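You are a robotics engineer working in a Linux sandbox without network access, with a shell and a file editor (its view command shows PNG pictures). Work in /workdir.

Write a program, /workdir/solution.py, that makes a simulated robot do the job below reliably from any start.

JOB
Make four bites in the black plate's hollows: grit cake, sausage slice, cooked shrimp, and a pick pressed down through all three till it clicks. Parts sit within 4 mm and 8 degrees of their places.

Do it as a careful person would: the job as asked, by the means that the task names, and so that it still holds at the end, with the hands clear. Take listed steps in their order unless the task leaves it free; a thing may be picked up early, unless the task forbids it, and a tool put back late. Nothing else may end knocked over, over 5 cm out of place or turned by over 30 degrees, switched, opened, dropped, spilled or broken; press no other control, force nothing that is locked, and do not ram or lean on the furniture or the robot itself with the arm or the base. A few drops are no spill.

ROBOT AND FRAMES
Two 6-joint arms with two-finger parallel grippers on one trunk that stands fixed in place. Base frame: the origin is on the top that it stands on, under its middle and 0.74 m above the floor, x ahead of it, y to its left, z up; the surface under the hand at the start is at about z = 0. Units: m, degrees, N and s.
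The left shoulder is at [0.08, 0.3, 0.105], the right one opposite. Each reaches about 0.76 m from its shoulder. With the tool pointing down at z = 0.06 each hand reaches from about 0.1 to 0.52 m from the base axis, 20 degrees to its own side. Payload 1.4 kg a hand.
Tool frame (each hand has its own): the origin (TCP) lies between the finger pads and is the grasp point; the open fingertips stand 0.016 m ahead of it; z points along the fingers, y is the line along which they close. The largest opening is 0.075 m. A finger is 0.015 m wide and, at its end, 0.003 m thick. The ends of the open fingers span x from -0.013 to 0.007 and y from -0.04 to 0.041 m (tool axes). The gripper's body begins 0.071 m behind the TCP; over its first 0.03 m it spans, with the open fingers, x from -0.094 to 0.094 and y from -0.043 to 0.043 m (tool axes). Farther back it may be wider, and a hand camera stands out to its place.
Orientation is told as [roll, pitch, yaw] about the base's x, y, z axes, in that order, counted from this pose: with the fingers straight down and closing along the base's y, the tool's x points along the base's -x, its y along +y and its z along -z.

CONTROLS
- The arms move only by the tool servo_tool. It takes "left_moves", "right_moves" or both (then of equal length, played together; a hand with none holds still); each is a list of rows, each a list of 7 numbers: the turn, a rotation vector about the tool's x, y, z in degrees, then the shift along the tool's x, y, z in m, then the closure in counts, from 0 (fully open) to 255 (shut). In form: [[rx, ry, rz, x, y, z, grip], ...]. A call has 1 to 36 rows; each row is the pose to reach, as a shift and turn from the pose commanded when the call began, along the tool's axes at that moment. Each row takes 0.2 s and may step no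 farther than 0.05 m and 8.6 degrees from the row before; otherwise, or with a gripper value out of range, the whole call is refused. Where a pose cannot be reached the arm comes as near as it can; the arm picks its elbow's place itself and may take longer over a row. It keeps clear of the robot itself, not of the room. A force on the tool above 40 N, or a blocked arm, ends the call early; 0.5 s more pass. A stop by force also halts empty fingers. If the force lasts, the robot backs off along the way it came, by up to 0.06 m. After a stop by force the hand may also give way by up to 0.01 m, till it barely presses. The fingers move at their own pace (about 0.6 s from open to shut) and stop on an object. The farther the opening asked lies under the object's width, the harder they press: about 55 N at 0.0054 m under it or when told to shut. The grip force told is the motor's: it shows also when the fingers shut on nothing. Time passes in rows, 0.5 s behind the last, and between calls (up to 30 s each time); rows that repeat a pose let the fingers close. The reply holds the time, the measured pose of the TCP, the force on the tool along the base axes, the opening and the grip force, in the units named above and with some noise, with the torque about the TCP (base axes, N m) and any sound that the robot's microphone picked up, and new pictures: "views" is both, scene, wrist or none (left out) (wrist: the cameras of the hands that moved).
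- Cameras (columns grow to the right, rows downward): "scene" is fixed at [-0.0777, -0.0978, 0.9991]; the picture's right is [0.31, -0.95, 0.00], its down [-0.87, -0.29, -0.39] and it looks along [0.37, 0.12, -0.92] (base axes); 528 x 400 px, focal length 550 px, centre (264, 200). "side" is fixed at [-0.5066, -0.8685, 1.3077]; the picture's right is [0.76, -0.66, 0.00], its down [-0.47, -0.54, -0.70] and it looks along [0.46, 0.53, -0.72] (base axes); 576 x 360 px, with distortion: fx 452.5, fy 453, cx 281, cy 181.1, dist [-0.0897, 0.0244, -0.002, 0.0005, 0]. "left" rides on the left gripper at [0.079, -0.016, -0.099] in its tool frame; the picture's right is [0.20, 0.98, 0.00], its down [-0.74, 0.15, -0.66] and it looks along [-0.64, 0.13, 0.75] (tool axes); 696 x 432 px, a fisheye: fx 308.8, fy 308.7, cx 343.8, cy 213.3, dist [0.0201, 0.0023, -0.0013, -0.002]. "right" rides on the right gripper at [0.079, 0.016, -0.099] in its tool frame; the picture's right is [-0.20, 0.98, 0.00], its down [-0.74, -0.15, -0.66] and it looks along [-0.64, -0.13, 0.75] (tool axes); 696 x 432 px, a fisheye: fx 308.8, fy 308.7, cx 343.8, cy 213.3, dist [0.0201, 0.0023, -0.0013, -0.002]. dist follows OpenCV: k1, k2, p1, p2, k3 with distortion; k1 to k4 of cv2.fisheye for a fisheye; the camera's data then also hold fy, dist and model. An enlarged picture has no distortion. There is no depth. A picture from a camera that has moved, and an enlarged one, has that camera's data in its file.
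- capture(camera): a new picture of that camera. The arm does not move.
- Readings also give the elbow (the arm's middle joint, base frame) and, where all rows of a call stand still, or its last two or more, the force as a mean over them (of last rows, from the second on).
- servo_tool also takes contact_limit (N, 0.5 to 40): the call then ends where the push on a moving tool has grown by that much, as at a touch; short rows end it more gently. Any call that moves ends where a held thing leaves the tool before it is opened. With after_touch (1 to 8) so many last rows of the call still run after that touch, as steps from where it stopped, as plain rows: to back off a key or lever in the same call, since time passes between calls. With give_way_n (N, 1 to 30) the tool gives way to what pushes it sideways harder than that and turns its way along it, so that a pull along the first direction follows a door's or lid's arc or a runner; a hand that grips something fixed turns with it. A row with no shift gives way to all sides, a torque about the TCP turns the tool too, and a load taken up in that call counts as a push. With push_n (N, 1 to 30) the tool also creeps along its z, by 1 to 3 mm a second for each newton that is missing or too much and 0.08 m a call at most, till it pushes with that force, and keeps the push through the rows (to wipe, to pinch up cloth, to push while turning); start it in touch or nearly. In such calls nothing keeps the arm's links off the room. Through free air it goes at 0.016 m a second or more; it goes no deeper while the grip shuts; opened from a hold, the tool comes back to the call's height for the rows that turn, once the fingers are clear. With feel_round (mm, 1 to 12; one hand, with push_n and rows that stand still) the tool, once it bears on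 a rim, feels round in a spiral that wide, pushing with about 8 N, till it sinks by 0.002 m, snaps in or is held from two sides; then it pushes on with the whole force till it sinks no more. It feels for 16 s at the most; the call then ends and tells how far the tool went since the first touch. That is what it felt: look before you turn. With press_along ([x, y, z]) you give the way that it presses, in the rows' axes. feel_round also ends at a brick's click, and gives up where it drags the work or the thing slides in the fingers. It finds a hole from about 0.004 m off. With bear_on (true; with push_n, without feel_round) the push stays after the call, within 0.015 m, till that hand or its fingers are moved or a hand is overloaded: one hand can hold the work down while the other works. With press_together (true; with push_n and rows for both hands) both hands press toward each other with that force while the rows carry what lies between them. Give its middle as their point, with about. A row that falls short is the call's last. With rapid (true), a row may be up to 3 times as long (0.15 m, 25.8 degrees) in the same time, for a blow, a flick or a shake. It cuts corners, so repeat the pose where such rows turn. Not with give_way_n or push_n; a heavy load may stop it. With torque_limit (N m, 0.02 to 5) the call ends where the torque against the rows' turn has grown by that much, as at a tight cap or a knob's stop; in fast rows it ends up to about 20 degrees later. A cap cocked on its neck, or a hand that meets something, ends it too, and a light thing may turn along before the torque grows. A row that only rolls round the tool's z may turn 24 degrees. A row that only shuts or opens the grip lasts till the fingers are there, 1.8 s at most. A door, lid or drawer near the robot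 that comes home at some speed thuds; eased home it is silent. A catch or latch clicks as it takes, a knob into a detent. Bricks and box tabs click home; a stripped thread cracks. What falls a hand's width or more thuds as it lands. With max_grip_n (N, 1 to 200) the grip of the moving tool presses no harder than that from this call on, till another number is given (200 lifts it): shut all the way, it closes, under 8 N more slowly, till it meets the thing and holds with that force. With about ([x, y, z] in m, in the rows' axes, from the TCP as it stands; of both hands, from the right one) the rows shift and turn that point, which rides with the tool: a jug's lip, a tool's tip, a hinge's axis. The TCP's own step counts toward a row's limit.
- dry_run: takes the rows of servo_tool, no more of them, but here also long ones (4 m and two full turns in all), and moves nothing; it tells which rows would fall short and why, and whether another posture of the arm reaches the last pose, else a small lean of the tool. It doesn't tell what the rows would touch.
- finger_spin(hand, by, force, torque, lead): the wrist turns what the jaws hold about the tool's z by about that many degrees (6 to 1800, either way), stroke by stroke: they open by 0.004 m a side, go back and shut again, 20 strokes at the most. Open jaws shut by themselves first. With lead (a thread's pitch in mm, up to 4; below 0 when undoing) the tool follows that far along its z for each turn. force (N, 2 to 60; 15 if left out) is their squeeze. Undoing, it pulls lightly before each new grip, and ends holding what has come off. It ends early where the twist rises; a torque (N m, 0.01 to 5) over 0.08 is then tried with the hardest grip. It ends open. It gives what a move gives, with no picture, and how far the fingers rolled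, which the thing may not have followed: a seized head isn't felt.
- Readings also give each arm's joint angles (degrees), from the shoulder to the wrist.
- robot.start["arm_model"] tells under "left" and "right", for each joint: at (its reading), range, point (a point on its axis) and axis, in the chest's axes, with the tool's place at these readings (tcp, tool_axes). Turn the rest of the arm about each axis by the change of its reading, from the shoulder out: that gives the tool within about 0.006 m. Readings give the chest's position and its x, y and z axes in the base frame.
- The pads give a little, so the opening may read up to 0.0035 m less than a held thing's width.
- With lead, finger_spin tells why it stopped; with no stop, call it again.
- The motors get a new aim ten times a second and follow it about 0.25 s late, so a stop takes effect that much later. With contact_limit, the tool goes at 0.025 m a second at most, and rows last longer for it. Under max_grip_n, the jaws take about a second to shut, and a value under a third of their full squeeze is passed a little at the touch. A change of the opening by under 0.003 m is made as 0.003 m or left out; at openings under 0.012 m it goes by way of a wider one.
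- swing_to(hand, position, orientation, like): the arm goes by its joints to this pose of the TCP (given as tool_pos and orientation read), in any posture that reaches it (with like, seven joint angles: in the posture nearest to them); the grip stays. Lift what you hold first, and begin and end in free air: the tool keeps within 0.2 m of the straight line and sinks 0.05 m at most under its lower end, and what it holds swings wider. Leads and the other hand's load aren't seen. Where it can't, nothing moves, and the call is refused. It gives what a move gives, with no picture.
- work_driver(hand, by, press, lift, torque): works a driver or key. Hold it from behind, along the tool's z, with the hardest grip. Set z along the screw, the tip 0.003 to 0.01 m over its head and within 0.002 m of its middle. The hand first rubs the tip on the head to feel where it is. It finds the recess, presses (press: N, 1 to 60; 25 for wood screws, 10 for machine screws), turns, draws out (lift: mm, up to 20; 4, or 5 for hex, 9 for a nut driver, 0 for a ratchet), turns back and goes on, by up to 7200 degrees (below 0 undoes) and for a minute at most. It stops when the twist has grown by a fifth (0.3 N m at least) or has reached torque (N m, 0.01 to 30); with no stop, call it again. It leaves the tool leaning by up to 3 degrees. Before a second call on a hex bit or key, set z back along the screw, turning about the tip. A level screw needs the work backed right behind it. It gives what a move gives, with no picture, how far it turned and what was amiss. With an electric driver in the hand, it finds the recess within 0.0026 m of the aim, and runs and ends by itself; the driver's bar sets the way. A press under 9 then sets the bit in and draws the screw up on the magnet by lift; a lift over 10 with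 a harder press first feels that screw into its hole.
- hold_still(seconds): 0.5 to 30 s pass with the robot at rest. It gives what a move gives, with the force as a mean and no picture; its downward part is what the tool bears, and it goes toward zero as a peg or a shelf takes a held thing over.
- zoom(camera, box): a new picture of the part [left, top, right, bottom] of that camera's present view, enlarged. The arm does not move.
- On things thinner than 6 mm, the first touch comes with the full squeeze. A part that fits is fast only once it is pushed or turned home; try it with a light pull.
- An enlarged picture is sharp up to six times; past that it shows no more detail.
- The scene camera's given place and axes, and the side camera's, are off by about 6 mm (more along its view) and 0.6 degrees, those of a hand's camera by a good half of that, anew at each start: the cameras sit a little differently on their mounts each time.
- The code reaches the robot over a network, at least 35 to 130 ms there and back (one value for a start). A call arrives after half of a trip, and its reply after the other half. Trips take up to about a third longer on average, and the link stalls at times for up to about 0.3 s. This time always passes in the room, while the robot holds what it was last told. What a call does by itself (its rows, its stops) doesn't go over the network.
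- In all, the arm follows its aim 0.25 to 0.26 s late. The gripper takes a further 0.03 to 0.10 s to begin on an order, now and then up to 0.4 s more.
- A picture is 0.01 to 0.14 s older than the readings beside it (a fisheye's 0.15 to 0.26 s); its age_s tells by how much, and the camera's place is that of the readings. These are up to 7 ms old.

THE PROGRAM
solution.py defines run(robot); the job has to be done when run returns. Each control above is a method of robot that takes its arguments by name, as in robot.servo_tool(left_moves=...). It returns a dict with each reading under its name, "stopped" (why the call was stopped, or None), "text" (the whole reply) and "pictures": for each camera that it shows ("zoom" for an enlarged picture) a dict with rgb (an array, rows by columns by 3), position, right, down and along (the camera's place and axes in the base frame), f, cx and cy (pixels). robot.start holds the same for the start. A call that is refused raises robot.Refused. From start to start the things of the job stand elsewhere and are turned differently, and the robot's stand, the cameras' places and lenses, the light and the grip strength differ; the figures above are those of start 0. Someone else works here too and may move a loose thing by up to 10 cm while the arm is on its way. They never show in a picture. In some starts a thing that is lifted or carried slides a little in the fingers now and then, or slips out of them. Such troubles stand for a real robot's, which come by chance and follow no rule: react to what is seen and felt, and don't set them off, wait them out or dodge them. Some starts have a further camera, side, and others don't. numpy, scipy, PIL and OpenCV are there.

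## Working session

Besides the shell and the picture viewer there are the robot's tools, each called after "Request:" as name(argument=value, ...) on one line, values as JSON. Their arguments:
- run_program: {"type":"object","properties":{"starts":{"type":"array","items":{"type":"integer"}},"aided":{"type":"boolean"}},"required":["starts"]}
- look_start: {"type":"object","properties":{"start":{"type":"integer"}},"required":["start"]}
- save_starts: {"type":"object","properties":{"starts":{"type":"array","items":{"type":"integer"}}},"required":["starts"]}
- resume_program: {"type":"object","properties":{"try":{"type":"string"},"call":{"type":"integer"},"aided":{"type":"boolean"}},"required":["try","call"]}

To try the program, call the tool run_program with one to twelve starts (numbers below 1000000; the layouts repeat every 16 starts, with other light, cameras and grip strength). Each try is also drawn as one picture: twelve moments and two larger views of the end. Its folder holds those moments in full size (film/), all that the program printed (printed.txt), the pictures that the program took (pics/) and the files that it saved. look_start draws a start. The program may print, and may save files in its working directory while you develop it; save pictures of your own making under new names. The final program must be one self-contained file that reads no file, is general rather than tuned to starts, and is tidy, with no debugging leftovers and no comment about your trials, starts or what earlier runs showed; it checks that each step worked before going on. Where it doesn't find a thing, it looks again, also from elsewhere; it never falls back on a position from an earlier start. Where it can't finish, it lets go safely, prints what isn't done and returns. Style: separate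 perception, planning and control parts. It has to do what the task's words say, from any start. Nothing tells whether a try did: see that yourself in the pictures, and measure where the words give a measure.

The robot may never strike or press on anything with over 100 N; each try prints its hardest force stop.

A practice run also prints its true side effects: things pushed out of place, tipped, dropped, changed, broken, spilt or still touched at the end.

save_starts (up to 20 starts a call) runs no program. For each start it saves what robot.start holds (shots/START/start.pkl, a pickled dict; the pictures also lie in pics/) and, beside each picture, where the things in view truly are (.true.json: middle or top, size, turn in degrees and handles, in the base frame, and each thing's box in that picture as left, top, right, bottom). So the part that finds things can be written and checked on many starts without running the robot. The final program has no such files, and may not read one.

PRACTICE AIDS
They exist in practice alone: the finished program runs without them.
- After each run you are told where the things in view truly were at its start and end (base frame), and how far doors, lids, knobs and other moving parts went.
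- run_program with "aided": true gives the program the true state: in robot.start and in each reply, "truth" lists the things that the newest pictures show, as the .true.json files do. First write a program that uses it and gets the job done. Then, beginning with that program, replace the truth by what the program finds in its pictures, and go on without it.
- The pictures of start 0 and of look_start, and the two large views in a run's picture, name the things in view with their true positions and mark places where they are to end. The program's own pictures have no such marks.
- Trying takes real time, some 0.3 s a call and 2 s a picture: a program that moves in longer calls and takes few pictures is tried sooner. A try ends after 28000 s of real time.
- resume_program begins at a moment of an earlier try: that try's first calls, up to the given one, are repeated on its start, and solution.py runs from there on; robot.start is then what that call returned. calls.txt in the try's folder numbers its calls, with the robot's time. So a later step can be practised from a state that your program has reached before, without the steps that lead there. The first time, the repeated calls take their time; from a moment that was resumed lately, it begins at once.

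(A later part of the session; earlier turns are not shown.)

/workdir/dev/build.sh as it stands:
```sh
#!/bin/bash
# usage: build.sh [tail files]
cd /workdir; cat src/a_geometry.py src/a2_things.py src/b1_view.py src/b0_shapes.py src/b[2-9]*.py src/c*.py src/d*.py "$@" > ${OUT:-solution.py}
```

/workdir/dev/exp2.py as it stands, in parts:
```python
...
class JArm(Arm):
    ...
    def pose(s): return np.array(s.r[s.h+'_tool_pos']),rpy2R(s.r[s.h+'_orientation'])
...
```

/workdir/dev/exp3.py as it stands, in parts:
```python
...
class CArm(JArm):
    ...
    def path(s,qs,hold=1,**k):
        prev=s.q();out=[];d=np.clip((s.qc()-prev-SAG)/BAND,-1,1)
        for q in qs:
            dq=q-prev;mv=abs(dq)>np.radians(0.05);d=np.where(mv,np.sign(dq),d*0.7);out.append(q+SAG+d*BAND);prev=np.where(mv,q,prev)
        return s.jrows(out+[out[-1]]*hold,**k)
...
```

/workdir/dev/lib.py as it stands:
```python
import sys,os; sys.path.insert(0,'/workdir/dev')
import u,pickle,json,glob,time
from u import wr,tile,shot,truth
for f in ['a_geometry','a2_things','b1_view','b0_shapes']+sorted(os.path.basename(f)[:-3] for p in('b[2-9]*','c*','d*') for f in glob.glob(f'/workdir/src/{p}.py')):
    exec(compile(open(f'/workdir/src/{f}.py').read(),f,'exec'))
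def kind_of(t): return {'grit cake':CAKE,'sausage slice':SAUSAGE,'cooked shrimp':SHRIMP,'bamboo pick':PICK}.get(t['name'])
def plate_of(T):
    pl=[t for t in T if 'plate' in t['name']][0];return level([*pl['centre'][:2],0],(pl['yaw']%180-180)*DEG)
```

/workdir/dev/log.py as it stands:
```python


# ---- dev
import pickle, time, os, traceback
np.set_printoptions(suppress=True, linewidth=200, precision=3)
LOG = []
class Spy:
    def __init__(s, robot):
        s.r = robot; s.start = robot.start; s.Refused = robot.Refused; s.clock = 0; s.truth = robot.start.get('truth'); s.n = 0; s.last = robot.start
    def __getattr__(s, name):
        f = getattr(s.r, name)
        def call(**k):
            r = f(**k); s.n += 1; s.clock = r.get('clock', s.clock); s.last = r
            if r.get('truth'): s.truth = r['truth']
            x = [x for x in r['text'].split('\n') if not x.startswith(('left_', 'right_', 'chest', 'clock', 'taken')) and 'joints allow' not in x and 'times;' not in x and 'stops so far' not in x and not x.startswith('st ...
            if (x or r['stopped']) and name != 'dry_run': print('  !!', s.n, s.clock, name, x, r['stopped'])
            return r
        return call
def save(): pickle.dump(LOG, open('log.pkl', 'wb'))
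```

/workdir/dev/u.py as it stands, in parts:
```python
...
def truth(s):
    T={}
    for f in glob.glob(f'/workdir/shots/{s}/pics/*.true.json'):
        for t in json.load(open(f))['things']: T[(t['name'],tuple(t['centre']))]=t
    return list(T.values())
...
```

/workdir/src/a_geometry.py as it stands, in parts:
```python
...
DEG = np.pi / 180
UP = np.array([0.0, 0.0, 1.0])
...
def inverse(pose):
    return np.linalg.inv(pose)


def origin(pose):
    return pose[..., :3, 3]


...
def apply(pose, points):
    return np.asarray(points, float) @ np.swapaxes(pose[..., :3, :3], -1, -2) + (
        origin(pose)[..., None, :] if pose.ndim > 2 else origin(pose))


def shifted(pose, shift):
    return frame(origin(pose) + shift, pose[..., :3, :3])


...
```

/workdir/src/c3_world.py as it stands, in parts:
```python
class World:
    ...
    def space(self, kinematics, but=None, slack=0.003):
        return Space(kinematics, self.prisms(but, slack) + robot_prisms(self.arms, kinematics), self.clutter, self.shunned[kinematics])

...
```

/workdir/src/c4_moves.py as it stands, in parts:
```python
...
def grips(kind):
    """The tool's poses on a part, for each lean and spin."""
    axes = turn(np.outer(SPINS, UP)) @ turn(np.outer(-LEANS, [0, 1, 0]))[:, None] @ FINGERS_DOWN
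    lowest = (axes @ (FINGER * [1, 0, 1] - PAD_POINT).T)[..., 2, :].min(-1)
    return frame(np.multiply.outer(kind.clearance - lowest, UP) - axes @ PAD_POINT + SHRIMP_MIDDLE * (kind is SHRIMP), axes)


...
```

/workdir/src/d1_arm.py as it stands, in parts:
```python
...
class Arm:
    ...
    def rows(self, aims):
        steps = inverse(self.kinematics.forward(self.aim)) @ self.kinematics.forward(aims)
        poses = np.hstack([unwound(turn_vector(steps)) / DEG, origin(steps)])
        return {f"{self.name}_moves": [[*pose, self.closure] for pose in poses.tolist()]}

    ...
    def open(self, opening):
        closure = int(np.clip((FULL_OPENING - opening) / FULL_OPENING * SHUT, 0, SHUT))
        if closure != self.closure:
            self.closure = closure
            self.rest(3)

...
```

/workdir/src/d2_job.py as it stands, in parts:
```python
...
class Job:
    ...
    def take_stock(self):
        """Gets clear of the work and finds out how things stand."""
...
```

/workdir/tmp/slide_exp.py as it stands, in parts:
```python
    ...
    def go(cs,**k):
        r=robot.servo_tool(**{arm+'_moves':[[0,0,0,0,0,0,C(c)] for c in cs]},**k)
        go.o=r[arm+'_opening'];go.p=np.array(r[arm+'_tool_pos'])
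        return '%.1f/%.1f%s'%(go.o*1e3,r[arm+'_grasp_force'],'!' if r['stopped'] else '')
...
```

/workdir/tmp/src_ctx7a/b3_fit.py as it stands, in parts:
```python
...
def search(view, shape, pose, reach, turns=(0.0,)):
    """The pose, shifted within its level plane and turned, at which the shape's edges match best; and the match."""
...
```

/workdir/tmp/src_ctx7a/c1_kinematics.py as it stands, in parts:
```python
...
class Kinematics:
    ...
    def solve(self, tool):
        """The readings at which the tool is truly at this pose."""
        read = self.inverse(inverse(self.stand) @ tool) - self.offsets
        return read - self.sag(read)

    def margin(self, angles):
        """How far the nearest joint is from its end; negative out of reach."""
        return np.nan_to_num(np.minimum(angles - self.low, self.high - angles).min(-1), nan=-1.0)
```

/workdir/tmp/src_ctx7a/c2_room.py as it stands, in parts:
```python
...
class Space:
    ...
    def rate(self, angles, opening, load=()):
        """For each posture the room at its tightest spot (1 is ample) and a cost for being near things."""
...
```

```bash
cd /workdir && python dev/show.py 032_start13 346 349 371 380 394 397; sed -n '197,204p' runs/032_start13/trace.txt | cut -c1-200; cat tmp/plan2.py
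```

```text
371 567   held shri d(tool) [0.7 -0.1 -0.7 -0.1 0.2 0.0] sup 0.74 tilt 0.4 grip 5.8 vs true [-1.0 -0.4 0.9] tilt 1 yaw -0
371 567   plate d [-0.5 1.0 -2.3 0.0 -0.0 0.0] sup 0.93
371 567   measure saus [0.285 -0.079 0.025] d [0.3 -0.4 -0.1 0.0] sup 0.90 cand 0.00 vs true [0.7 -0.2 -0.1] tilt 0
374 574   settle [-0.2 -0.6 0.6 -0.1 -0.1 -0.1] calls 3
376 578   settle [-0.8 0.1 -2.3 0.2 0.6 -0.1] calls 2
380 583   plate d [-0.2 -0.8 2.3 -0.1 0.0 0.1] sup 0.92
380 583   measure shri [0.285 -0.083 0.037] d [-0.1 -4.0 -0.0 0.4] sup 0.80 cand 0.00 vs true [-1.0 -0.8 -0.0] tilt 0 yaw 0
380 583 LEFT LOOSE shrimp 1 [4.0 -0.4 37.0] 0.4
import sys; sys.path.insert(0,"/workdir/dev")
from lib import *
def world(s):
    class R: start=shot(s)
    arms=[Arm(R,h) for h in('right','left')];W=World([a.kinematics for a in arms]);T=truth(s)+truth(s+16)+truth(s+32)
    for a in arms: a.kinematics.set_errors(USUAL_ERRORS[:6],USUAL_ERRORS[6:12])
    pl=[t for t in T if 'plate' in t['name']][0];W.plate=plate_of(T)
    pics=[shot(k)['pictures']['scene'] for k in(s,s+16,s+32)]+[pickle.load(open(f,'rb'))[1]['pic'] for f in glob.glob(f'runs/01[78]_start{s}/log.pkl')]
    cs=[]
    for p in pics:
        v=View(p);P=refine(v,PLATE_OUTLINE,find_plate(TopView(v,0.012))[0],spread(.01,.01,.01,3),(5,4,3,2)).pose;v.pose=W.plate@inverse(P)@v.pose
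        cs.append(refine(v,CARD_SHAPE,find_card(TopView(v,0.0))[0],spread(.02,.0001,.01,3),(10,8,6,4,3)))
    W.card=max(cs,key=lambda c:c.support*(origin(c.pose)[0]>0.35)).pose;print([(origin(c.pose)[:2].round(3).tolist(),round(c.support,2)) for c in cs if c.support>0.6])
    for t in T:
        k=kind_of(t);p=level([*t['centre'][:2],t['foot_top_z'][0]],t['yaw']*DEG)
        if k and all(apart(p,q.pose)>0.02 for q in W.loose): W.loose.append(Part(k,p))
    W.stands=[post(shifted(p.pose,-0.005*UP),HOLDER_RADIUS,HOLDER_TOP) for p in W.loose if p.kind is PICK]
    return arms,W
if __name__=='__main__':
  for s in range(16):
    arms,W=world(s);pickle.dump((W.plate,W.card),open(f'tmp/card{s}.pkl','wb'));print(s,'card',origin(W.card)[:2].round(2),round(heading(W.card)/DEG),[sum(p.kind is k for p in W.loose) for k in KINDS])
    for p in W.loose:
        c=[(posture_costs(W.space(a.kinematics,p),p.pose@grips(p.kind),p.kind,PLAY_TO_TAKE)+grip_costs(p.kind)) for a in arms];i=np.argmin([x.min() for x in c]);
        if c[i].min()>1.5:
            a=min(arms,key=lambda a:np.linalg.norm(origin(p.pose)-a.kinematics.base)) if np.isinf(c[i].min()) else arms[i];K=a.kinematics;sp=W.space(K,p);tl=(p.pose@grips(p.kind)).reshape(-1,4,4)
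            Q=K.solve(tl);Q2=K.solve(hover(tl,p.kind));room=np.minimum(sp.rate(Q,p.kind.width+PLAY_TO_TAKE)[0],sp.rate(Q2,p.kind.width+PLAY_TO_TAKE)[0]);ease=np.minimum(K.margin(Q),K.margin(Q2))
            j=c[i].argmin() if np.isfinite(c[i].min()) else np.argmax(room+10*(ease>3*DEG))
            ce,ra,wa,_=sp.balls(Q[j][None],p.kind.width+PLAY_TO_TAKE,());d=(prism_distance(sp.prisms,ce)-ra)[0];b=np.argmin(d/wa)
            print('  ',p.kind.name[:4],origin(p.pose)[:2],a.name,'r %.3f'%np.linalg.norm(origin(p.pose)-K.base),'cost %.1f'%c[i].min(),'lean',round(LEANS[j//36]/DEG),'room %.2f'%room[j],'ease %.0f'%(ease[j]/DEG),(Q[j]/DEG).round(),'ball',b,ce[0,b].round(3),'%.4f'%d[b])
```

View /workdir/tmp/a.png

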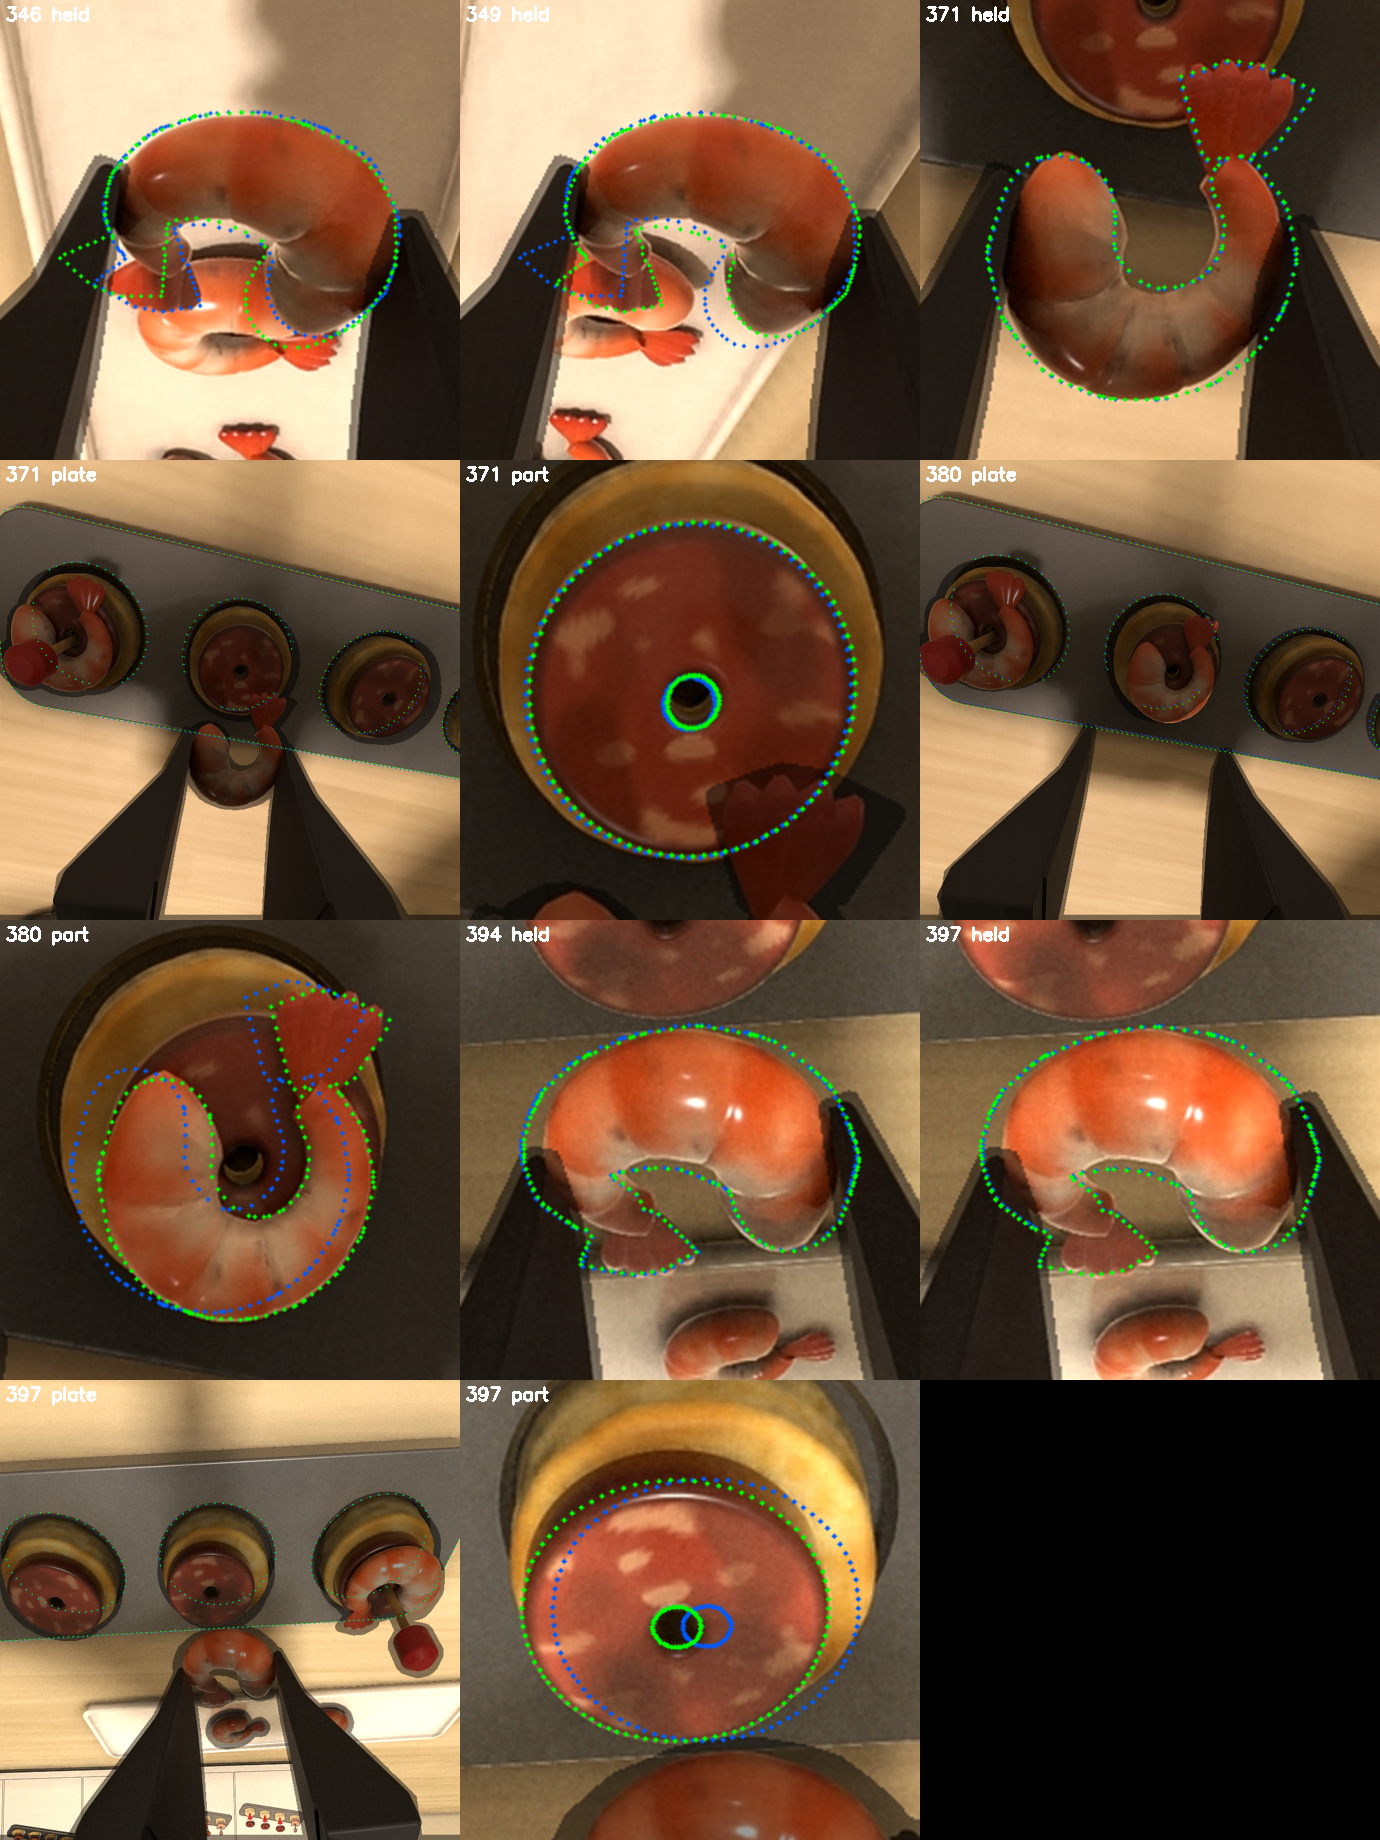

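```bash
cd /workdir && cat > tmp/pz.py <<'E'
import re,glob,sys,numpy as np
for f in sorted(glob.glob(f'runs/{sys.argv[1]}_*/trace.txt')):
    L=open(f).read().split('\n');out=[];prev='';last=None
    for l in L:
        m=re.search(r'plate d \[(.*?)\] sup',l)
        if m:
            d=np.array(m[1].split(),float)
            if 'held' in prev: last=d;tag='b'
            elif last is not None: out.append(d[:3]);last=None
        if 'MOVE' in l: last=None
        prev=l
    out=np.array(out)
    if len(out): print(f.split('/')[1],'after-place minus bring: z',out[:,2].round(1),'xy',np.linalg.norm(out[:,:2],axis=1).round(1))
E
python tmp/pz.py 032; sed -n '365,381p' runs/032_start13/calls.txt; ls runs/032_start13/pics | head -5; cat runs/032_start13/pics/$(ls runs/032_start13/pics | grep zoom.json | sed -n 60p)
```

```text
032_start10 after-place minus bring: z [-0.1 -0.1 -0.   0.3 -0.2] xy [0.3 0.2 0.7 0.1 0.8]
032_start11 after-place minus bring: z [-0.2  0.2 -0.2 -0.3  0.2 -0.1 -0.   0.1 -0.3] xy [0.4 0.5 0.2 0.3 1.2 0.4 0.  0.2 0.2]
032_start13 after-place minus bring: z [-0.5  0.4 -0.3  0.1 -0.2  0.2 -0.1 -0.3 -0.4  0.   2.3 -0.1 -0.2 -0.1
  0.1] xy [0.3 1.3 0.1 0.4 1.1 0.1 0.8 0.3 0.2 0.4 0.8 0.1 0.1 0.4 0.2]
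032_start14 after-place minus bring: z [-0.1 -0.  -0.4 -0.3 -0.6 -0.   0.1 -0.2  0.1  0.3  0.  -0.1] xy [0.5 0.4 0.3 0.4 0.2 0.5 0.3 0.5 0.1 0.3 0.1 0.1]
032_start15 after-place minus bring: z [-0.2  0.2 -0.4  0.  -0.1  0.  -0.2  0.2  0.  -0.1  0.7  0.  -0.4 -0.2] xy [0.6 0.4 0.8 0.9 0.4 0.3 1.  0.1 0.3 0.3 1.  0.3 0.4 0.4]
032_start2 after-place minus bring: z [-0.1  0.1 -0.3  0.1 -0.4 -0.1  0.   0.  -0.2 -0.1  0.   0.1 -0.5] xy [0.  0.2 0.3 0.5 0.4 0.6 0.4 0.7 0.5 0.3 0.2 0.7 0.4]
032_start3 after-place minus bring: z [-0.  -0.6 -0. ] xy [0.1 0.1 0.1]
032_start5 after-place minus bring: z [ 0.2  0.  -0.1 -0.4] xy [0.8 0.1 0.2 0.4]
032_start6 after-place minus bring: z [-0.2 -0.3 -0.4 -0.1  0.6  0.3 -0.1 -0.2 -0.2 -0.1  0.3 -0.4] xy [0.1 0.4 0.3 0.1 0.9 0.6 0.3 0.2 0.2 0.2 0.3 0.3]
032_start7 after-place minus bring: z [-0.2 -0.3  0.   0.1 -0.3  0.2  0.1 -0.1  0.1 -0.4 -0.2 -0.2] xy [0.4 0.1 0.4 0.5 0.1 0.2 0.5 0.2 0.4 0.2 0.8 0.1]
032_start8 after-place minus bring: z [-0.4 -0.5 -0.3 -0.1  0.  -0.2 -0.1 -0.4 -0.  -0.2  0.  -0.5 -0.1] xy [0.4 0.4 1.3 0.2 0.3 0.2 0.2 0.4 0.1 0.1 1.1 0.9 0.3]
032_start9 after-place minus bring: z [-0.1 -0.3  0.   0.1 -0.4 -0.1 -0.1  0.4 -0.2 -0.4 -0.2 -0.3  0. ] xy [1.2 0.2 0.5 0.3 0.3 0.4 0.5 0.3 0.2 0.3 0.6 0.3 0.8]
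365 555.2 s servo_tool
366 557.2 s servo_tool
367 557.3 s zoom
368 557.8 s dry_run
369 565.6 s servo_tool
370 567.2 s servo_tool
371 567.2 s zoom
372 569.8 s servo_tool
373 571.9 s servo_tool
374 574.1 s servo_tool
375 576.3 s servo_tool
376 578.3 s servo_tool
377 579.6 s servo_tool
378 581.6 s servo_tool
379 582.8 s servo_tool
380 582.8 s zoom
381 583.2 s dry_run
000_left.json
000_left.png
000_right.json
000_right.png
000_scene.json
{"position": [0.302, -0.3338, 0.2149], "right": [0.5397, 0.8368, 0.092], "down": [0.4703, -0.3903, 0.7915], "along": [0.6983, -0.384, -0.6042], "f": 554.6, "cx": 347.2, "cy": 500.0, "age_s": 0.175}
```

```bash
cd /workdir && grep -nE "MOVE saus|BARRED|NOWAY|SETBACK" runs/032_start11/trace.txt | tail -32 | cut -c1-150; echo; grep -E "MOVE saus|BARRED|NOWAY|SETBACK|shut" runs/032_start15/trace.txt | sed -n '5,44p' | cut -c1-150; python - <<'E'
import sys; sys.path.insert(0,"/workdir/dev")
from lib import *
for s in range(16):
  for k in (s,s+16,s+32):
    T=truth(k);o=[]
    for t in T:
        if kind_of(t):
            r=[np.hypot(t['centre'][0]-0.06,t['centre'][1]-y) for y in(.3,-.3)]
            if min(r)<0.16 or min(r)>0.52 or np.hypot(*t['centre'][:2])<0.17: o.append((t['name'][:4],t['centre'][:2],round(min(r),3)))
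    if o: print(k,o)
E
```

```text
343:509 591 NOWAY the right arm would meet the robot's body
344:509 591 MOVE sausage slice right [0.144 -0.393 -0.001] -> 3 cost 85.6 lean 28
346:513 594   BARRED right 0 of 6 [-69 -1 118 91 10 -17] 0.057
347:513 594 NOWAY the right arm would meet the robot's body
348:513 594 MOVE sausage slice right [0.144 -0.393 -0.001] -> 3 cost 88.1 lean 10
350:517 596   BARRED right 0 of 6 [-67 -22 125 87 5 -31] 0.057
351:517 596 NOWAY the right arm would meet the robot's body
352:517 596 MOVE sausage slice right [0.143 -0.394 -0.001] -> 3 cost 90.0 lean 28
354:521 599   BARRED right 0 of 6 [-59 2 115 92 6 -9] 0.057
355:521 599 NOWAY the right arm would meet the robot's body
356:521 599 MOVE sausage slice right [0.143 -0.393 -0.001] -> 3 cost 91.1 lean 0
358:525 602   BARRED right 0 of 6 [-58 -30 127 85 -0 -31] 0.057
359:525 602 NOWAY the right arm would meet the robot's body
360:525 602 MOVE sausage slice right [0.143 -0.394 -0.001] -> 3 cost 94.2 lean 28
362:529 605   BARRED right 0 of 6 [-69 -1 118 91 10 -17] 0.057
363:529 605 NOWAY the right arm would meet the robot's body
364:529 605 MOVE sausage slice right [0.144 -0.394 -0.001] -> 3 cost 96.4 lean 0
366:533 608   BARRED right 0 of 6 [-58 -30 127 85 -0 -31] 0.057
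367:533 608 NOWAY the right arm would meet the robot's body
368:533 608 MOVE sausage slice right [0.143 -0.394 -0.001] -> 3 cost 97.8 lean 28
370:537 611   BARRED right 0 of 6 [-59 2 115 92 6 -9] 0.057
371:537 611 NOWAY the right arm would meet the robot's body
372:537 611 MOVE sausage slice right [0.144 -0.393 -0.001] -> 3 cost 99.7 lean 10
374:541 614   BARRED right 0 of 6 [-59 -19 123 86 4 -19] 0.057
375:541 614 NOWAY the right arm would meet the robot's body
376:541 614 SETBACK a sausage slice lies out of reach
389:565 619 SETBACK a sausage slice lies out of reach
402:586 619 SETBACK a sausage slice lies out of reach
415:607 619 SETBACK a sausage slice lies out of reach
428:628 619 SETBACK a sausage slice lies out of reach
441:649 619 SETBACK a sausage slice lies out of reach
454:670 619 SETBACK a sausage slice lies out of reach

316 298 MOVE sausage slice left [0.087 0.126 0.000] -> 0 cost 0.8 lean 10
325 311   shut 0.0401 2.8 N
337 328 MOVE sausage slice left [0.206 0.203 0.026] -> 0 cost 0.0 lean 7
348 347   shut 0.0394 5.6 N
370 376   shut 0.0398 2.4 N
394 412   shut 0.0129 33.4 N
416 449 MOVE sausage slice right [0.223 -0.210 -0.000] -> 1 cost 0.2 lean 15
428 474   shut 0.0000 8.8 N
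429 476 SETBACK the fingers did not close on a sausage slice
453 483 MOVE sausage slice left [0.267 -0.135 -0.000] -> 3 cost 0.1 lean 15
463 508   shut 0.0391 1.9 N
478 530 MOVE sausage slice right [0.226 -0.211 -0.001] -> 2 cost 0.3 lean 7
483 544 SETBACK a sausage slice is no longer where it was
663 626 MOVE sausage slice left [0.576 0.403 -0.000] -> 1 cost 2.4 lean 28
676 655   shut 0.0398 2.7 N
690 684 MOVE sausage slice left [0.209 0.122 0.027] -> 1 cost 0.0 lean 7
701 702   shut 0.0411 1.6 N
715 720 MOVE sausage slice left [-0.020 0.325 -0.000] -> 2 cost 2.8 lean 28
720 728   BARRED left 0 of 6 [-162 -10 124 92 -13 22] 0.058
720 728 NOWAY the left arm would meet the robot's body
720 728 MOVE sausage slice left [-0.020 0.325 -0.001] -> 2 cost 5.6 lean 20
724 730   BARRED left 0 of 6 [-164 -18 126 91 -11 25] 0.058
724 730 NOWAY the left arm would meet the robot's body
724 730 MOVE sausage slice left [-0.019 0.324 -0.001] -> 2 cost 8.7 lean 35
728 733   BARRED left 0 of 6 [-147 -7 126 93 -18 25] 0.058
728 733 NOWAY the left arm would meet the robot's body
728 733 MOVE sausage slice left [-0.020 0.325 -0.001] -> 2 cost 11.2 lean 20
732 736   BARRED left 0 of 6 [-165 -19 126 91 -11 25] 0.058
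732 736 NOWAY the left arm would meet the robot's body
732 736 MOVE sausage slice left [-0.019 0.325 -0.001] -> 2 cost 13.6 lean 35
736 738   BARRED left 0 of 6 [-167 -0 120 94 -12 16] 0.058
736 738 NOWAY the left arm would meet the robot's body
736 738 MOVE sausage slice left [-0.020 0.326 -0.001] -> 2 cost 15.7 lean 35
740 740   BARRED left 0 of 6 [-147 -7 126 93 -18 25] 0.058
740 740 NOWAY the left arm would meet the robot's body
740 740 MOVE sausage slice left [-0.019 0.326 -0.001] -> 2 cost 18.0 lean 20
744 743   BARRED left 0 of 6 [-165 -19 126 91 -11 26] 0.058
744 743 NOWAY the left arm would meet the robot's body
744 743 MOVE sausage slice left [-0.020 0.325 -0.000] -> 2 cost 20.9 lean 35
753 756   shut 0.0381 5.5 N
0 [('saus', [0.097, 0.176], np.float64(0.129)), ('grit', [0.114, 0.072], np.float64(0.234)), ('grit', [-0.003, 0.154], np.float64(0.159)), ('saus', [0.157, -0.295], np.float64(0.097))]
16 [('saus', [0.097, 0.176], np.float64(0.129)), ('grit', [0.114, 0.072], np.float64(0.234)), ('grit', [-0.003, 0.154], np.float64(0.159)), ('saus', [0.157, -0.295], np.float64(0.097))]
32 [('saus', [0.097, 0.176], np.float64(0.129)), ('grit', [0.114, 0.072], np.float64(0.234)), ('grit', [-0.003, 0.154], np.float64(0.159)), ('saus', [0.157, -0.295], np.float64(0.097))]
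1 [('grit', [0.065, 0.146], np.float64(0.154)), ('saus', [0.13, -0.066], np.float64(0.244)), ('grit', [0.137, 0.037], np.float64(0.274)), ('saus', [0.137, -0.161], np.float64(0.159))]
17 [('grit', [0.065, 0.146], np.float64(0.154)), ('saus', [0.13, -0.066], np.float64(0.244)), ('grit', [0.137, 0.037], np.float64(0.274)), ('saus', [0.137, -0.161], np.float64(0.159))]
33 [('grit', [0.065, 0.146], np.float64(0.154)), ('saus', [0.13, -0.066], np.float64(0.244)), ('grit', [0.137, 0.037], np.float64(0.274)), ('saus', [0.137, -0.161], np.float64(0.159))]
2 [('saus', [0.16, 0.247], np.float64(0.113)), ('grit', [0.159, 0.343], np.float64(0.108))]
18 [('saus', [0.16, 0.247], np.float64(0.113)), ('grit', [0.159, 0.343], np.float64(0.108))]
34 [('saus', [0.16, 0.247], np.float64(0.113)), ('grit', [0.159, 0.343], np.float64(0.108))]
3 [('grit', [0.189, 0.343], np.float64(0.136)), ('saus', [0.187, 0.238], np.float64(0.141)), ('grit', [0.068, 0.135], np.float64(0.165)), ('saus', [0.086, 0.049], np.float64(0.252)), ('saus', [0.007, -0.095], np.float64(0.212))]
19 [('grit', [0.189, 0.343], np.float64(0.136)), ('saus', [0.187, 0.238], np.float64(0.141)), ('grit', [0.068, 0.135], np.float64(0.165)), ('saus', [0.086, 0.049], np.float64(0.252)), ('saus', [0.007, -0.095], np.float64(0.212))]
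35 [('grit', [0.189, 0.343], np.float64(0.136)), ('saus', [0.187, 0.238], np.float64(0.141)), ('grit', [0.068, 0.135], np.float64(0.165)), ('saus', [0.086, 0.049], np.float64(0.252)), ('saus', [0.007, -0.095], np.float64(0.212))]
4 [('saus', [0.093, 0.03], np.float64(0.272)), ('grit', [0.079, -0.107], np.float64(0.194)), ('grit', [0.607, 0.098], np.float64(0.583)), ('saus', [0.615, -0.477], np.float64(0.583))]
20 [('saus', [0.093, 0.03], np.float64(0.272)), ('grit', [0.079, -0.107], np.float64(0.194)), ('grit', [0.607, 0.098], np.float64(0.583)), ('saus', [0.615, -0.477], np.float64(0.583))]
36 [('saus', [0.093, 0.03], np.float64(0.272)), ('grit', [0.079, -0.107], np.float64(0.194)), ('grit', [0.607, 0.098], np.float64(0.583)), ('saus', [0.615, -0.477], np.float64(0.583))]
5 [('saus', [0.158, 0.228], np.float64(0.122)), ('grit', [0.192, 0.356], np.float64(0.143))]
21 [('saus', [0.158, 0.228], np.float64(0.122)), ('grit', [0.192, 0.356], np.float64(0.143))]
37 [('saus', [0.158, 0.228], np.float64(0.122)), ('grit', [0.192, 0.356], np.float64(0.143))]
6 [('grit', [0.181, 0.289], np.float64(0.121))]
22 [('grit', [0.181, 0.289], np.float64(0.121))]
38 [('grit', [0.181, 0.289], np.float64(0.121))]
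7 [('grit', [0.151, -0.035], np.float64(0.28)), ('saus', [0.196, 0.311], np.float64(0.136))]
23 [('grit', [0.151, -0.035], np.float64(0.28)), ('saus', [0.196, 0.311], np.float64(0.136))]
39 [('grit', [0.151, -0.035], np.float64(0.28)), ('saus', [0.196, 0.311], np.float64(0.136))]
8 [('saus', [0.107, 0.18], np.float64(0.129)), ('saus', [0.11, 0.059], np.float64(0.246))]
24 [('saus', [0.107, 0.18], np.float64(0.129)), ('saus', [0.11, 0.059], np.float64(0.246))]
40 [('saus', [0.107, 0.18], np.float64(0.129)), ('saus', [0.11, 0.059], np.float64(0.246))]
9 [('saus', [0.602, 0.391], np.float64(0.55)), ('grit', [0.129, 0.176], np.float64(0.142))]
25 [('saus', [0.602, 0.391], np.float64(0.55)), ('grit', [0.129, 0.176], np.float64(0.142))]
41 [('saus', [0.602, 0.391], np.float64(0.55)), ('grit', [0.129, 0.176], np.float64(0.142))]
10 [('grit', [0.12, 0.061], np.float64(0.246)), ('grit', [0.608, 0.382], np.float64(0.554)), ('saus', [0.137, -0.172], np.float64(0.149))]
26 [('grit', [0.12, 0.061], np.float64(0.246)), ('grit', [0.608, 0.382], np.float64(0.554)), ('saus', [0.137, -0.172], np.float64(0.149))]
42 [('grit', [0.12, 0.061], np.float64(0.246)), ('grit', [0.608, 0.382], np.float64(0.554)), ('saus', [0.137, -0.172], np.float64(0.149))]
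11 [('grit', [0.072, 0.121], np.float64(0.179)), ('saus', [0.132, -0.38], np.float64(0.108)), ('grit', [0.169, 0.206], np.float64(0.144))]
27 [('grit', [0.072, 0.121], np.float64(0.179)), ('saus', [0.132, -0.38], np.float64(0.108)), ('grit', [0.169, 0.206], np.float64(0.144))]
43 [('grit', [0.072, 0.121], np.float64(0.179)), ('saus', [0.132, -0.38], np.float64(0.108)), ('grit', [0.169, 0.206], np.float64(0.144))]
12 [('grit', [0.201, 0.282], np.float64(0.142)), ('grit', [0.601, 0.357], np.float64(0.544))]
28 [('grit', [0.201, 0.282], np.float64(0.142)), ('grit', [0.601, 0.357], np.float64(0.544))]
44 [('grit', [0.201, 0.282], np.float64(0.142)), ('grit', [0.601, 0.357], np.float64(0.544))]
13 [('grit', [0.2, 0.246], np.float64(0.15))]
29 [('grit', [0.2, 0.246], np.float64(0.15))]
45 [('grit', [0.2, 0.246], np.float64(0.15))]
14 [('grit', [0.072, 0.133], np.float64(0.167)), ('saus', [0.057, -0.119], np.float64(0.181))]
30 [('grit', [0.072, 0.133], np.float64(0.167)), ('saus', [0.057, -0.119], np.float64(0.181))]
46 [('grit', [0.072, 0.133], np.float64(0.167)), ('saus', [0.057, -0.119], np.float64(0.181))]
15 [('saus', [-0.029, 0.32], np.float64(0.091)), ('saus', [0.073, 0.116], np.float64(0.184))]
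31 [('saus', [-0.029, 0.32], np.float64(0.091)), ('saus', [0.073, 0.116], np.float64(0.184))]
47 [('saus', [-0.029, 0.32], np.float64(0.091)), ('saus', [0.073, 0.116], np.float64(0.184))]
```

```bash
cd /workdir && cat tmp/dry2.py; grep -l "fall short" runs/*/printed.txt | head; for f in $(grep -l "fall short" runs/*/printed.txt | tail -2); do echo $f; grep -h -m6 "fall short" $f | cut -c1-420; done
```

```text
import sys,re; sys.path.insert(0,"/workdir/dev")
from lib import *
from collections import Counter
class R: start=shot(0)
A={h:Arm(R,h).kinematics for h in('left','right')}
for K in A.values(): K.set_errors(np.zeros(6),np.zeros(6));K.true=lambda q:q
D=[];C=Counter()
for h,radial,Q,g,t in pickle.load(open('runs/021_start0/log.pkl','rb')):
    m=re.search(r'\(row (\d+): ([^;]*); short by ([\d.]+)',t);C[h,radial,m[2] if m else t[:40]]+=1
    if m and 'body' in m[2] and int(m[1])>3: D.append((h,radial,Q[2:],g,int(m[1])-3))
    elif not m and 'refused' not in t: D.append((h,radial,Q[2:],g,None))

def B(h,q,g):
    K=A[h];ce,ra,wa,(sh,el)=Space(K,[]).balls(q[None],0.075,());return ce[0],ra,sh[0],el[0]
if __name__=='__main__':
  M=[];Uo=[]
  for h,radial,Q,g,i in D:
    if i is None: continue
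    ce,ra,sh,el=B(h,(Q[i]+Q[i-1])/2,g)
    pr=robot_prisms(list(A.values()),A[h])[:3];d=prism_distance(pr,ce)-ra;b=d.argmin()
    up=(el-sh);fs=ce[:-4]-sh;du=np.linalg.norm(fs-np.clip(fs@up/(up@up),0,1)[:,None]*up,axis=1)-ra[:-4];bu=du.argmin()
    if not radial and du[bu]>0.06: M.append((b if b>25 else b%13,d[b]*1e3,ce[b,2],g))
    if d[b]>0.08: Uo.append((bu if bu>25 else bu%13,du[bu]*1e3,(fs[bu]@up)/np.linalg.norm(up),g))
  for name,X in(('mast',np.array(M)),('upper',np.array(Uo))):
    print(name,len(X))
    for b in np.unique(X[:,0]): x=X[X[:,0]==b];print(' ball',int(b),len(x),np.percentile(x[:,1],[0,10,50,90,100]).round(),'z',np.percentile(x[:,2],[10,50,90]).round(2))
    for g in(30,80,200): x=X[(X[:,3]==g)&(X[:,0]<13)];print(' g',g,len(x),np.percentile(x[:,1],[0,10,50,90,100]).round())
  X=np.array(M)
  for z in np.arange(0,.45,.05): x=X[(X[:,2]>z)&(X[:,2]<=z+.05)];len(x) and print('z %.2f'%z,len(x),np.percentile(x[:,1],[0,10,50,90,100]).round())
  for h,radial,Q,g,i in D:
    if i is None: continue
    ce,ra,sh,el=B(h,(Q[i]+Q[i-1])/2,g);d=prism_distance(robot_prisms(list(A.values()),A[h])[:3],ce)-ra
    up=(el-sh);fs=ce[:-4]-sh;du=np.linalg.norm(fs-np.clip(fs@up/(up@up),0,1)[:,None]*up,axis=1)-ra[:-4]
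    if d.min()>0.025 and du.min()>0.058: print(h,radial,i,(Q[i]/DEG).round(),'mast',d.argmin(),(d.min()*1e3).round(),ce[d.argmin()].round(2),'upper',du.argmin(),(du.min()*1e3).round(),(ce[du.argmin()]-A[h].base).round(3))
runs/004_start0/printed.txt
runs/019_start15/printed.txt
runs/027_start1/printed.txt
runs/028_start1/printed.txt
runs/027_start1/printed.txt
-170 ['right hand would fall short: row 1 (row 1: joint 4 at its end (1 is at the shoulder); short by 0.455 m and 134.0 degrees; no clear posture reaches the last pose from here; it does with the tool turned by [-23.0, -4.0, 19.0] degrees about the base axes)']
100 ["right hand would fall short: row 1 (row 1: the arm would meet the robot's body; short by 0.009 m and 2.0 degrees; no clear posture reaches the last pose from here; it does with the tool turned by [-24.0, 12.0, 14.0] degrees about the base axes)"]
120 ["right hand would fall short: row 1 (row 1: the arm would meet the robot's body; short by 0.008 m and 1.0 degrees; no clear posture reaches the last pose from here; it does with the tool turned by [13.0, -2.0, -7.0] degrees about the base axes)"]
170 ['right hand would fall short: row 1 (row 1: joint 4 at its end (1 is at the shoulder); short by 0.437 m and 114.0 degrees; another posture of the arm reaches the last pose)']
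-170 ['left hand would fall short: row 1 (row 1: joint 4 at its end (1 is at the shoulder); short by 0.449 m and 135.0 degrees; another posture of the arm reaches the last pose)']
-120 ["left hand would fall short: row 1 (row 1: the arm would meet the robot's body; short by 0.006 m and 2.0 degrees; no clear posture reaches the last pose from here; it does with the tool turned by [-13.0, -2.0, 7.0] degrees about the base axes)"]
runs/028_start1/printed.txt
right hand would fall short: row 31 (row 31: joint 4 at its end (1 is at the shoulder); short by 0.013 m and 280.0 degrees; another posture of the arm reaches the last pose)
right hand would fall short: row 1 (row 1: joint 4 at its end (1 is at the shoulder); short by 0.415 m and 146.0 degrees; another posture of the arm reaches the last pose)
right hand would fall short: row 9 (row 9: joint 4 at its end (1 is at the shoulder); short by 0.046 m and 268.0 degrees; another posture of the arm reaches the last pose)
```

```bash
cd /workdir && cat > tmp/exp_near.py <<'E'


def run(robot):
    _G['r']=r=Spy(robot);job=Job(r);job.take_stock();W=job.world
    out=[]
    for part in W.loose:
        arm=min(job.arms,key=lambda a:np.linalg.norm(origin(part.pose)-apply(a.kinematics.stand,a.kinematics.base)));K=arm.kinematics
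        d=origin(inverse(K.stand)@part.pose)-K.base;rad=np.hypot(*d[:2])
        if rad>0.125: continue
        print(part.kind.name,origin(part.pose),arm.name,'r %.3f'%rad,'limits',K.low/DEG,K.high/DEG)
        arm.open(part.kind.width+PLAY_TO_TAKE)
        safe=np.array([np.arctan2(d[1],d[0]),-5*DEG,100*DEG,75*DEG,0,0]);safe[0]=np.clip(safe[0],K.low[0]+.1,K.high[0]-.1)
        job.go(arm,safe)
        sp=W.space(K,part);T=part.pose@grips(part.kind)
        for i,lean in enumerate(LEANS):
            for j,spin in enumerate(SPINS):
                for h in (0,0.02,part.kind.lift):
                    q=K.solve(shifted(T[i,j],h*UP))
                    if K.margin(q)<1*DEG or j%2: continue
                    room=sp.rate(q[None],arm.opening)[0][0]
                    t=r.dry_run(**arm.rows(np.linspace(arm.aim,q,9)[1:]))['text']
                    m=re.search(r'\(row (\d+): ([^;]*); short by ([\d.]+)',t)
                    out.append((arm.name,part.kind.name,lean,spin,h,q,room,m and (int(m[1]),m[2],float(m[3])),K.stand,K.offsets))
    LOG.append(dict(tag='near',n=0,out=out));save()
E
dev/build.sh dev/log.py dev/trace.py tmp/exp_near.py
```

```text
(no output)
```

Request:
run_program(starts=[11,15])

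```text
start 11: the program ran to its end; ended at 134 s after 516 calls; force stops 0; side effects: none; picture: runs/041_start11/film.png
truly, at the start (base frame, m): long stoneware plate middle [0.297, -0.121, 0.006], turned -91.0 degrees; grit cake middle [0.072, 0.121, 0.01], turned 5.0 degrees; sausage slice middle [0.257, 0.2, 0.005], turned 128.0 degrees; cooked shrimp middle [0.474, 0.054, 0.011], turned -89.0 degrees; grit cake middle [0.465, 0.225, 0.01], turned -17.0 degrees; sausage slice middle [0.363, 0.315, 0.005], turned -137.0 degrees; cooked shrimp middle [0.462, -0.023, 0.011], turned 1.0 degrees; grit cake middle [0.188, -0.139, 0.01], turned -38.0 degrees; sausage slice middle [0.132, -0.38, 0.005], turned 30.0 degrees; cooked shrimp middle [0.449, -0.099, 0.011], turned 116.0 degrees; grit cake middle [0.169, 0.206, 0.01], turned 176.0 degrees; sausage slice middle [0.43, -0.505, 0.005], turned 161.0 degrees; cooked shrimp middle [0.435, -0.176, 0.011], turned -169.0 degrees; bamboo pick middle [0.243, -0.406, 0.044], turned -88.0 degrees; bamboo pick middle [0.289, -0.404, 0.044], turned -88.0 degrees; bamboo pick middle [0.335, -0.403, 0.044], turned -88.0 degrees
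truly, at the end (base frame, m): long stoneware plate middle [0.297, -0.121, 0.006], turned -91.0 degrees; grit cake middle [0.072, 0.121, 0.01], turned 5.0 degrees; sausage slice middle [0.257, 0.2, 0.005], turned 128.0 degrees; cooked shrimp middle [0.474, 0.054, 0.011], turned -89.0 degrees; grit cake middle [0.465, 0.225, 0.01], turned -17.0 degrees; sausage slice middle [0.363, 0.315, 0.005], turned -137.0 degrees; cooked shrimp middle [0.462, -0.023, 0.011], turned 1.0 degrees; grit cake middle [0.188, -0.139, 0.01], turned -38.0 degrees; sausage slice middle [0.132, -0.38, 0.005], turned 30.0 degrees; cooked shrimp middle [0.449, -0.099, 0.011], turned 116.0 degrees; grit cake middle [0.169, 0.206, 0.01], turned 176.0 degrees; sausage slice middle [0.43, -0.505, 0.005], turned 161.0 degrees; cooked shrimp middle [0.435, -0.176, 0.011], turned -169.0 degrees; bamboo pick middle [0.243, -0.406, 0.044], turned -88.0 degrees; bamboo pick middle [0.289, -0.404, 0.044], turned -88.0 degrees; bamboo pick middle [0.335, -0.403, 0.044], turned -88.0 degrees
sausage slice [ 0.143 -0.394 -0.   ] right r 0.108 limits [-147.999  -88.01   -11.75   -74.23   -87.998 -118.004] [173.001 117.99  161.25  101.77   88.002 117.996]

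start 15: the program ran to its end; ended at 180 s after 446 calls; force stops 0; side effects: none; picture: runs/041_start15/film.png
truly, at the start (base frame, m): long stoneware plate middle [0.205, 0.079, 0.006], turned -84.0 degrees; grit cake middle [0.065, 0.465, 0.01], turned -43.0 degrees; sausage slice middle [-0.029, 0.32, 0.005], turned -78.0 degrees; cooked shrimp middle [0.367, 0.249, 0.011], turned -85.0 degrees; grit cake middle [0.238, 0.444, 0.01], turned -86.0 degrees; sausage slice middle [0.563, 0.392, 0.005], turned -164.0 degrees; cooked shrimp middle [0.361, 0.171, 0.011], turned 5.0 degrees; grit cake middle [0.298, 0.357, 0.01], turned 32.0 degrees; sausage slice middle [0.073, 0.116, 0.005], turned -66.0 degrees; cooked shrimp middle [0.354, 0.095, 0.011], turned 120.0 degrees; grit cake middle [0.354, 0.528, 0.01], turned -81.0 degrees; sausage slice middle [0.209, -0.22, 0.005], turned 180.0 degrees; cooked shrimp middle [0.346, 0.017, 0.011], turned -165.0 degrees; bamboo pick middle [0.314, -0.183, 0.044], turned -81.0 degrees; bamboo pick middle [0.36, -0.175, 0.044], turned -81.0 degrees; bamboo pick middle [0.405, -0.168, 0.044], turned -81.0 degrees
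truly, at the end (base frame, m): long stoneware plate middle [0.205, 0.079, 0.006], turned -84.0 degrees; grit cake middle [0.065, 0.465, 0.01], turned -43.0 degrees; sausage slice middle [-0.029, 0.32, 0.005], turned -78.0 degrees; cooked shrimp middle [0.367, 0.249, 0.011], turned -85.0 degrees; grit cake middle [0.238, 0.444, 0.01], turned -86.0 degrees; sausage slice middle [0.563, 0.392, 0.005], turned -164.0 degrees; cooked shrimp middle [0.361, 0.171, 0.011], turned 5.0 degrees; grit cake middle [0.298, 0.357, 0.01], turned 32.0 degrees; sausage slice middle [0.073, 0.116, 0.005], turned -66.0 degrees; cooked shrimp middle [0.354, 0.095, 0.011], turned 120.0 degrees; grit cake middle [0.354, 0.528, 0.01], turned -81.0 degrees; sausage slice middle [0.209, -0.22, 0.005], turned 180.0 degrees; cooked shrimp middle [0.346, 0.017, 0.011], turned -165.0 degrees; bamboo pick middle [0.314, -0.183, 0.044], turned -81.0 degrees; bamboo pick middle [0.36, -0.175, 0.044], turned -81.0 degrees; bamboo pick middle [0.405, -0.168, 0.044], turned -81.0 degrees
sausage slice [-0.02   0.325 -0.   ] left r 0.088 limits [-172.995  -87.995  -11.766  -74.246  -88.003 -117.997] [148.005 118.005 161.234 101.754  87.997 118.003]
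```

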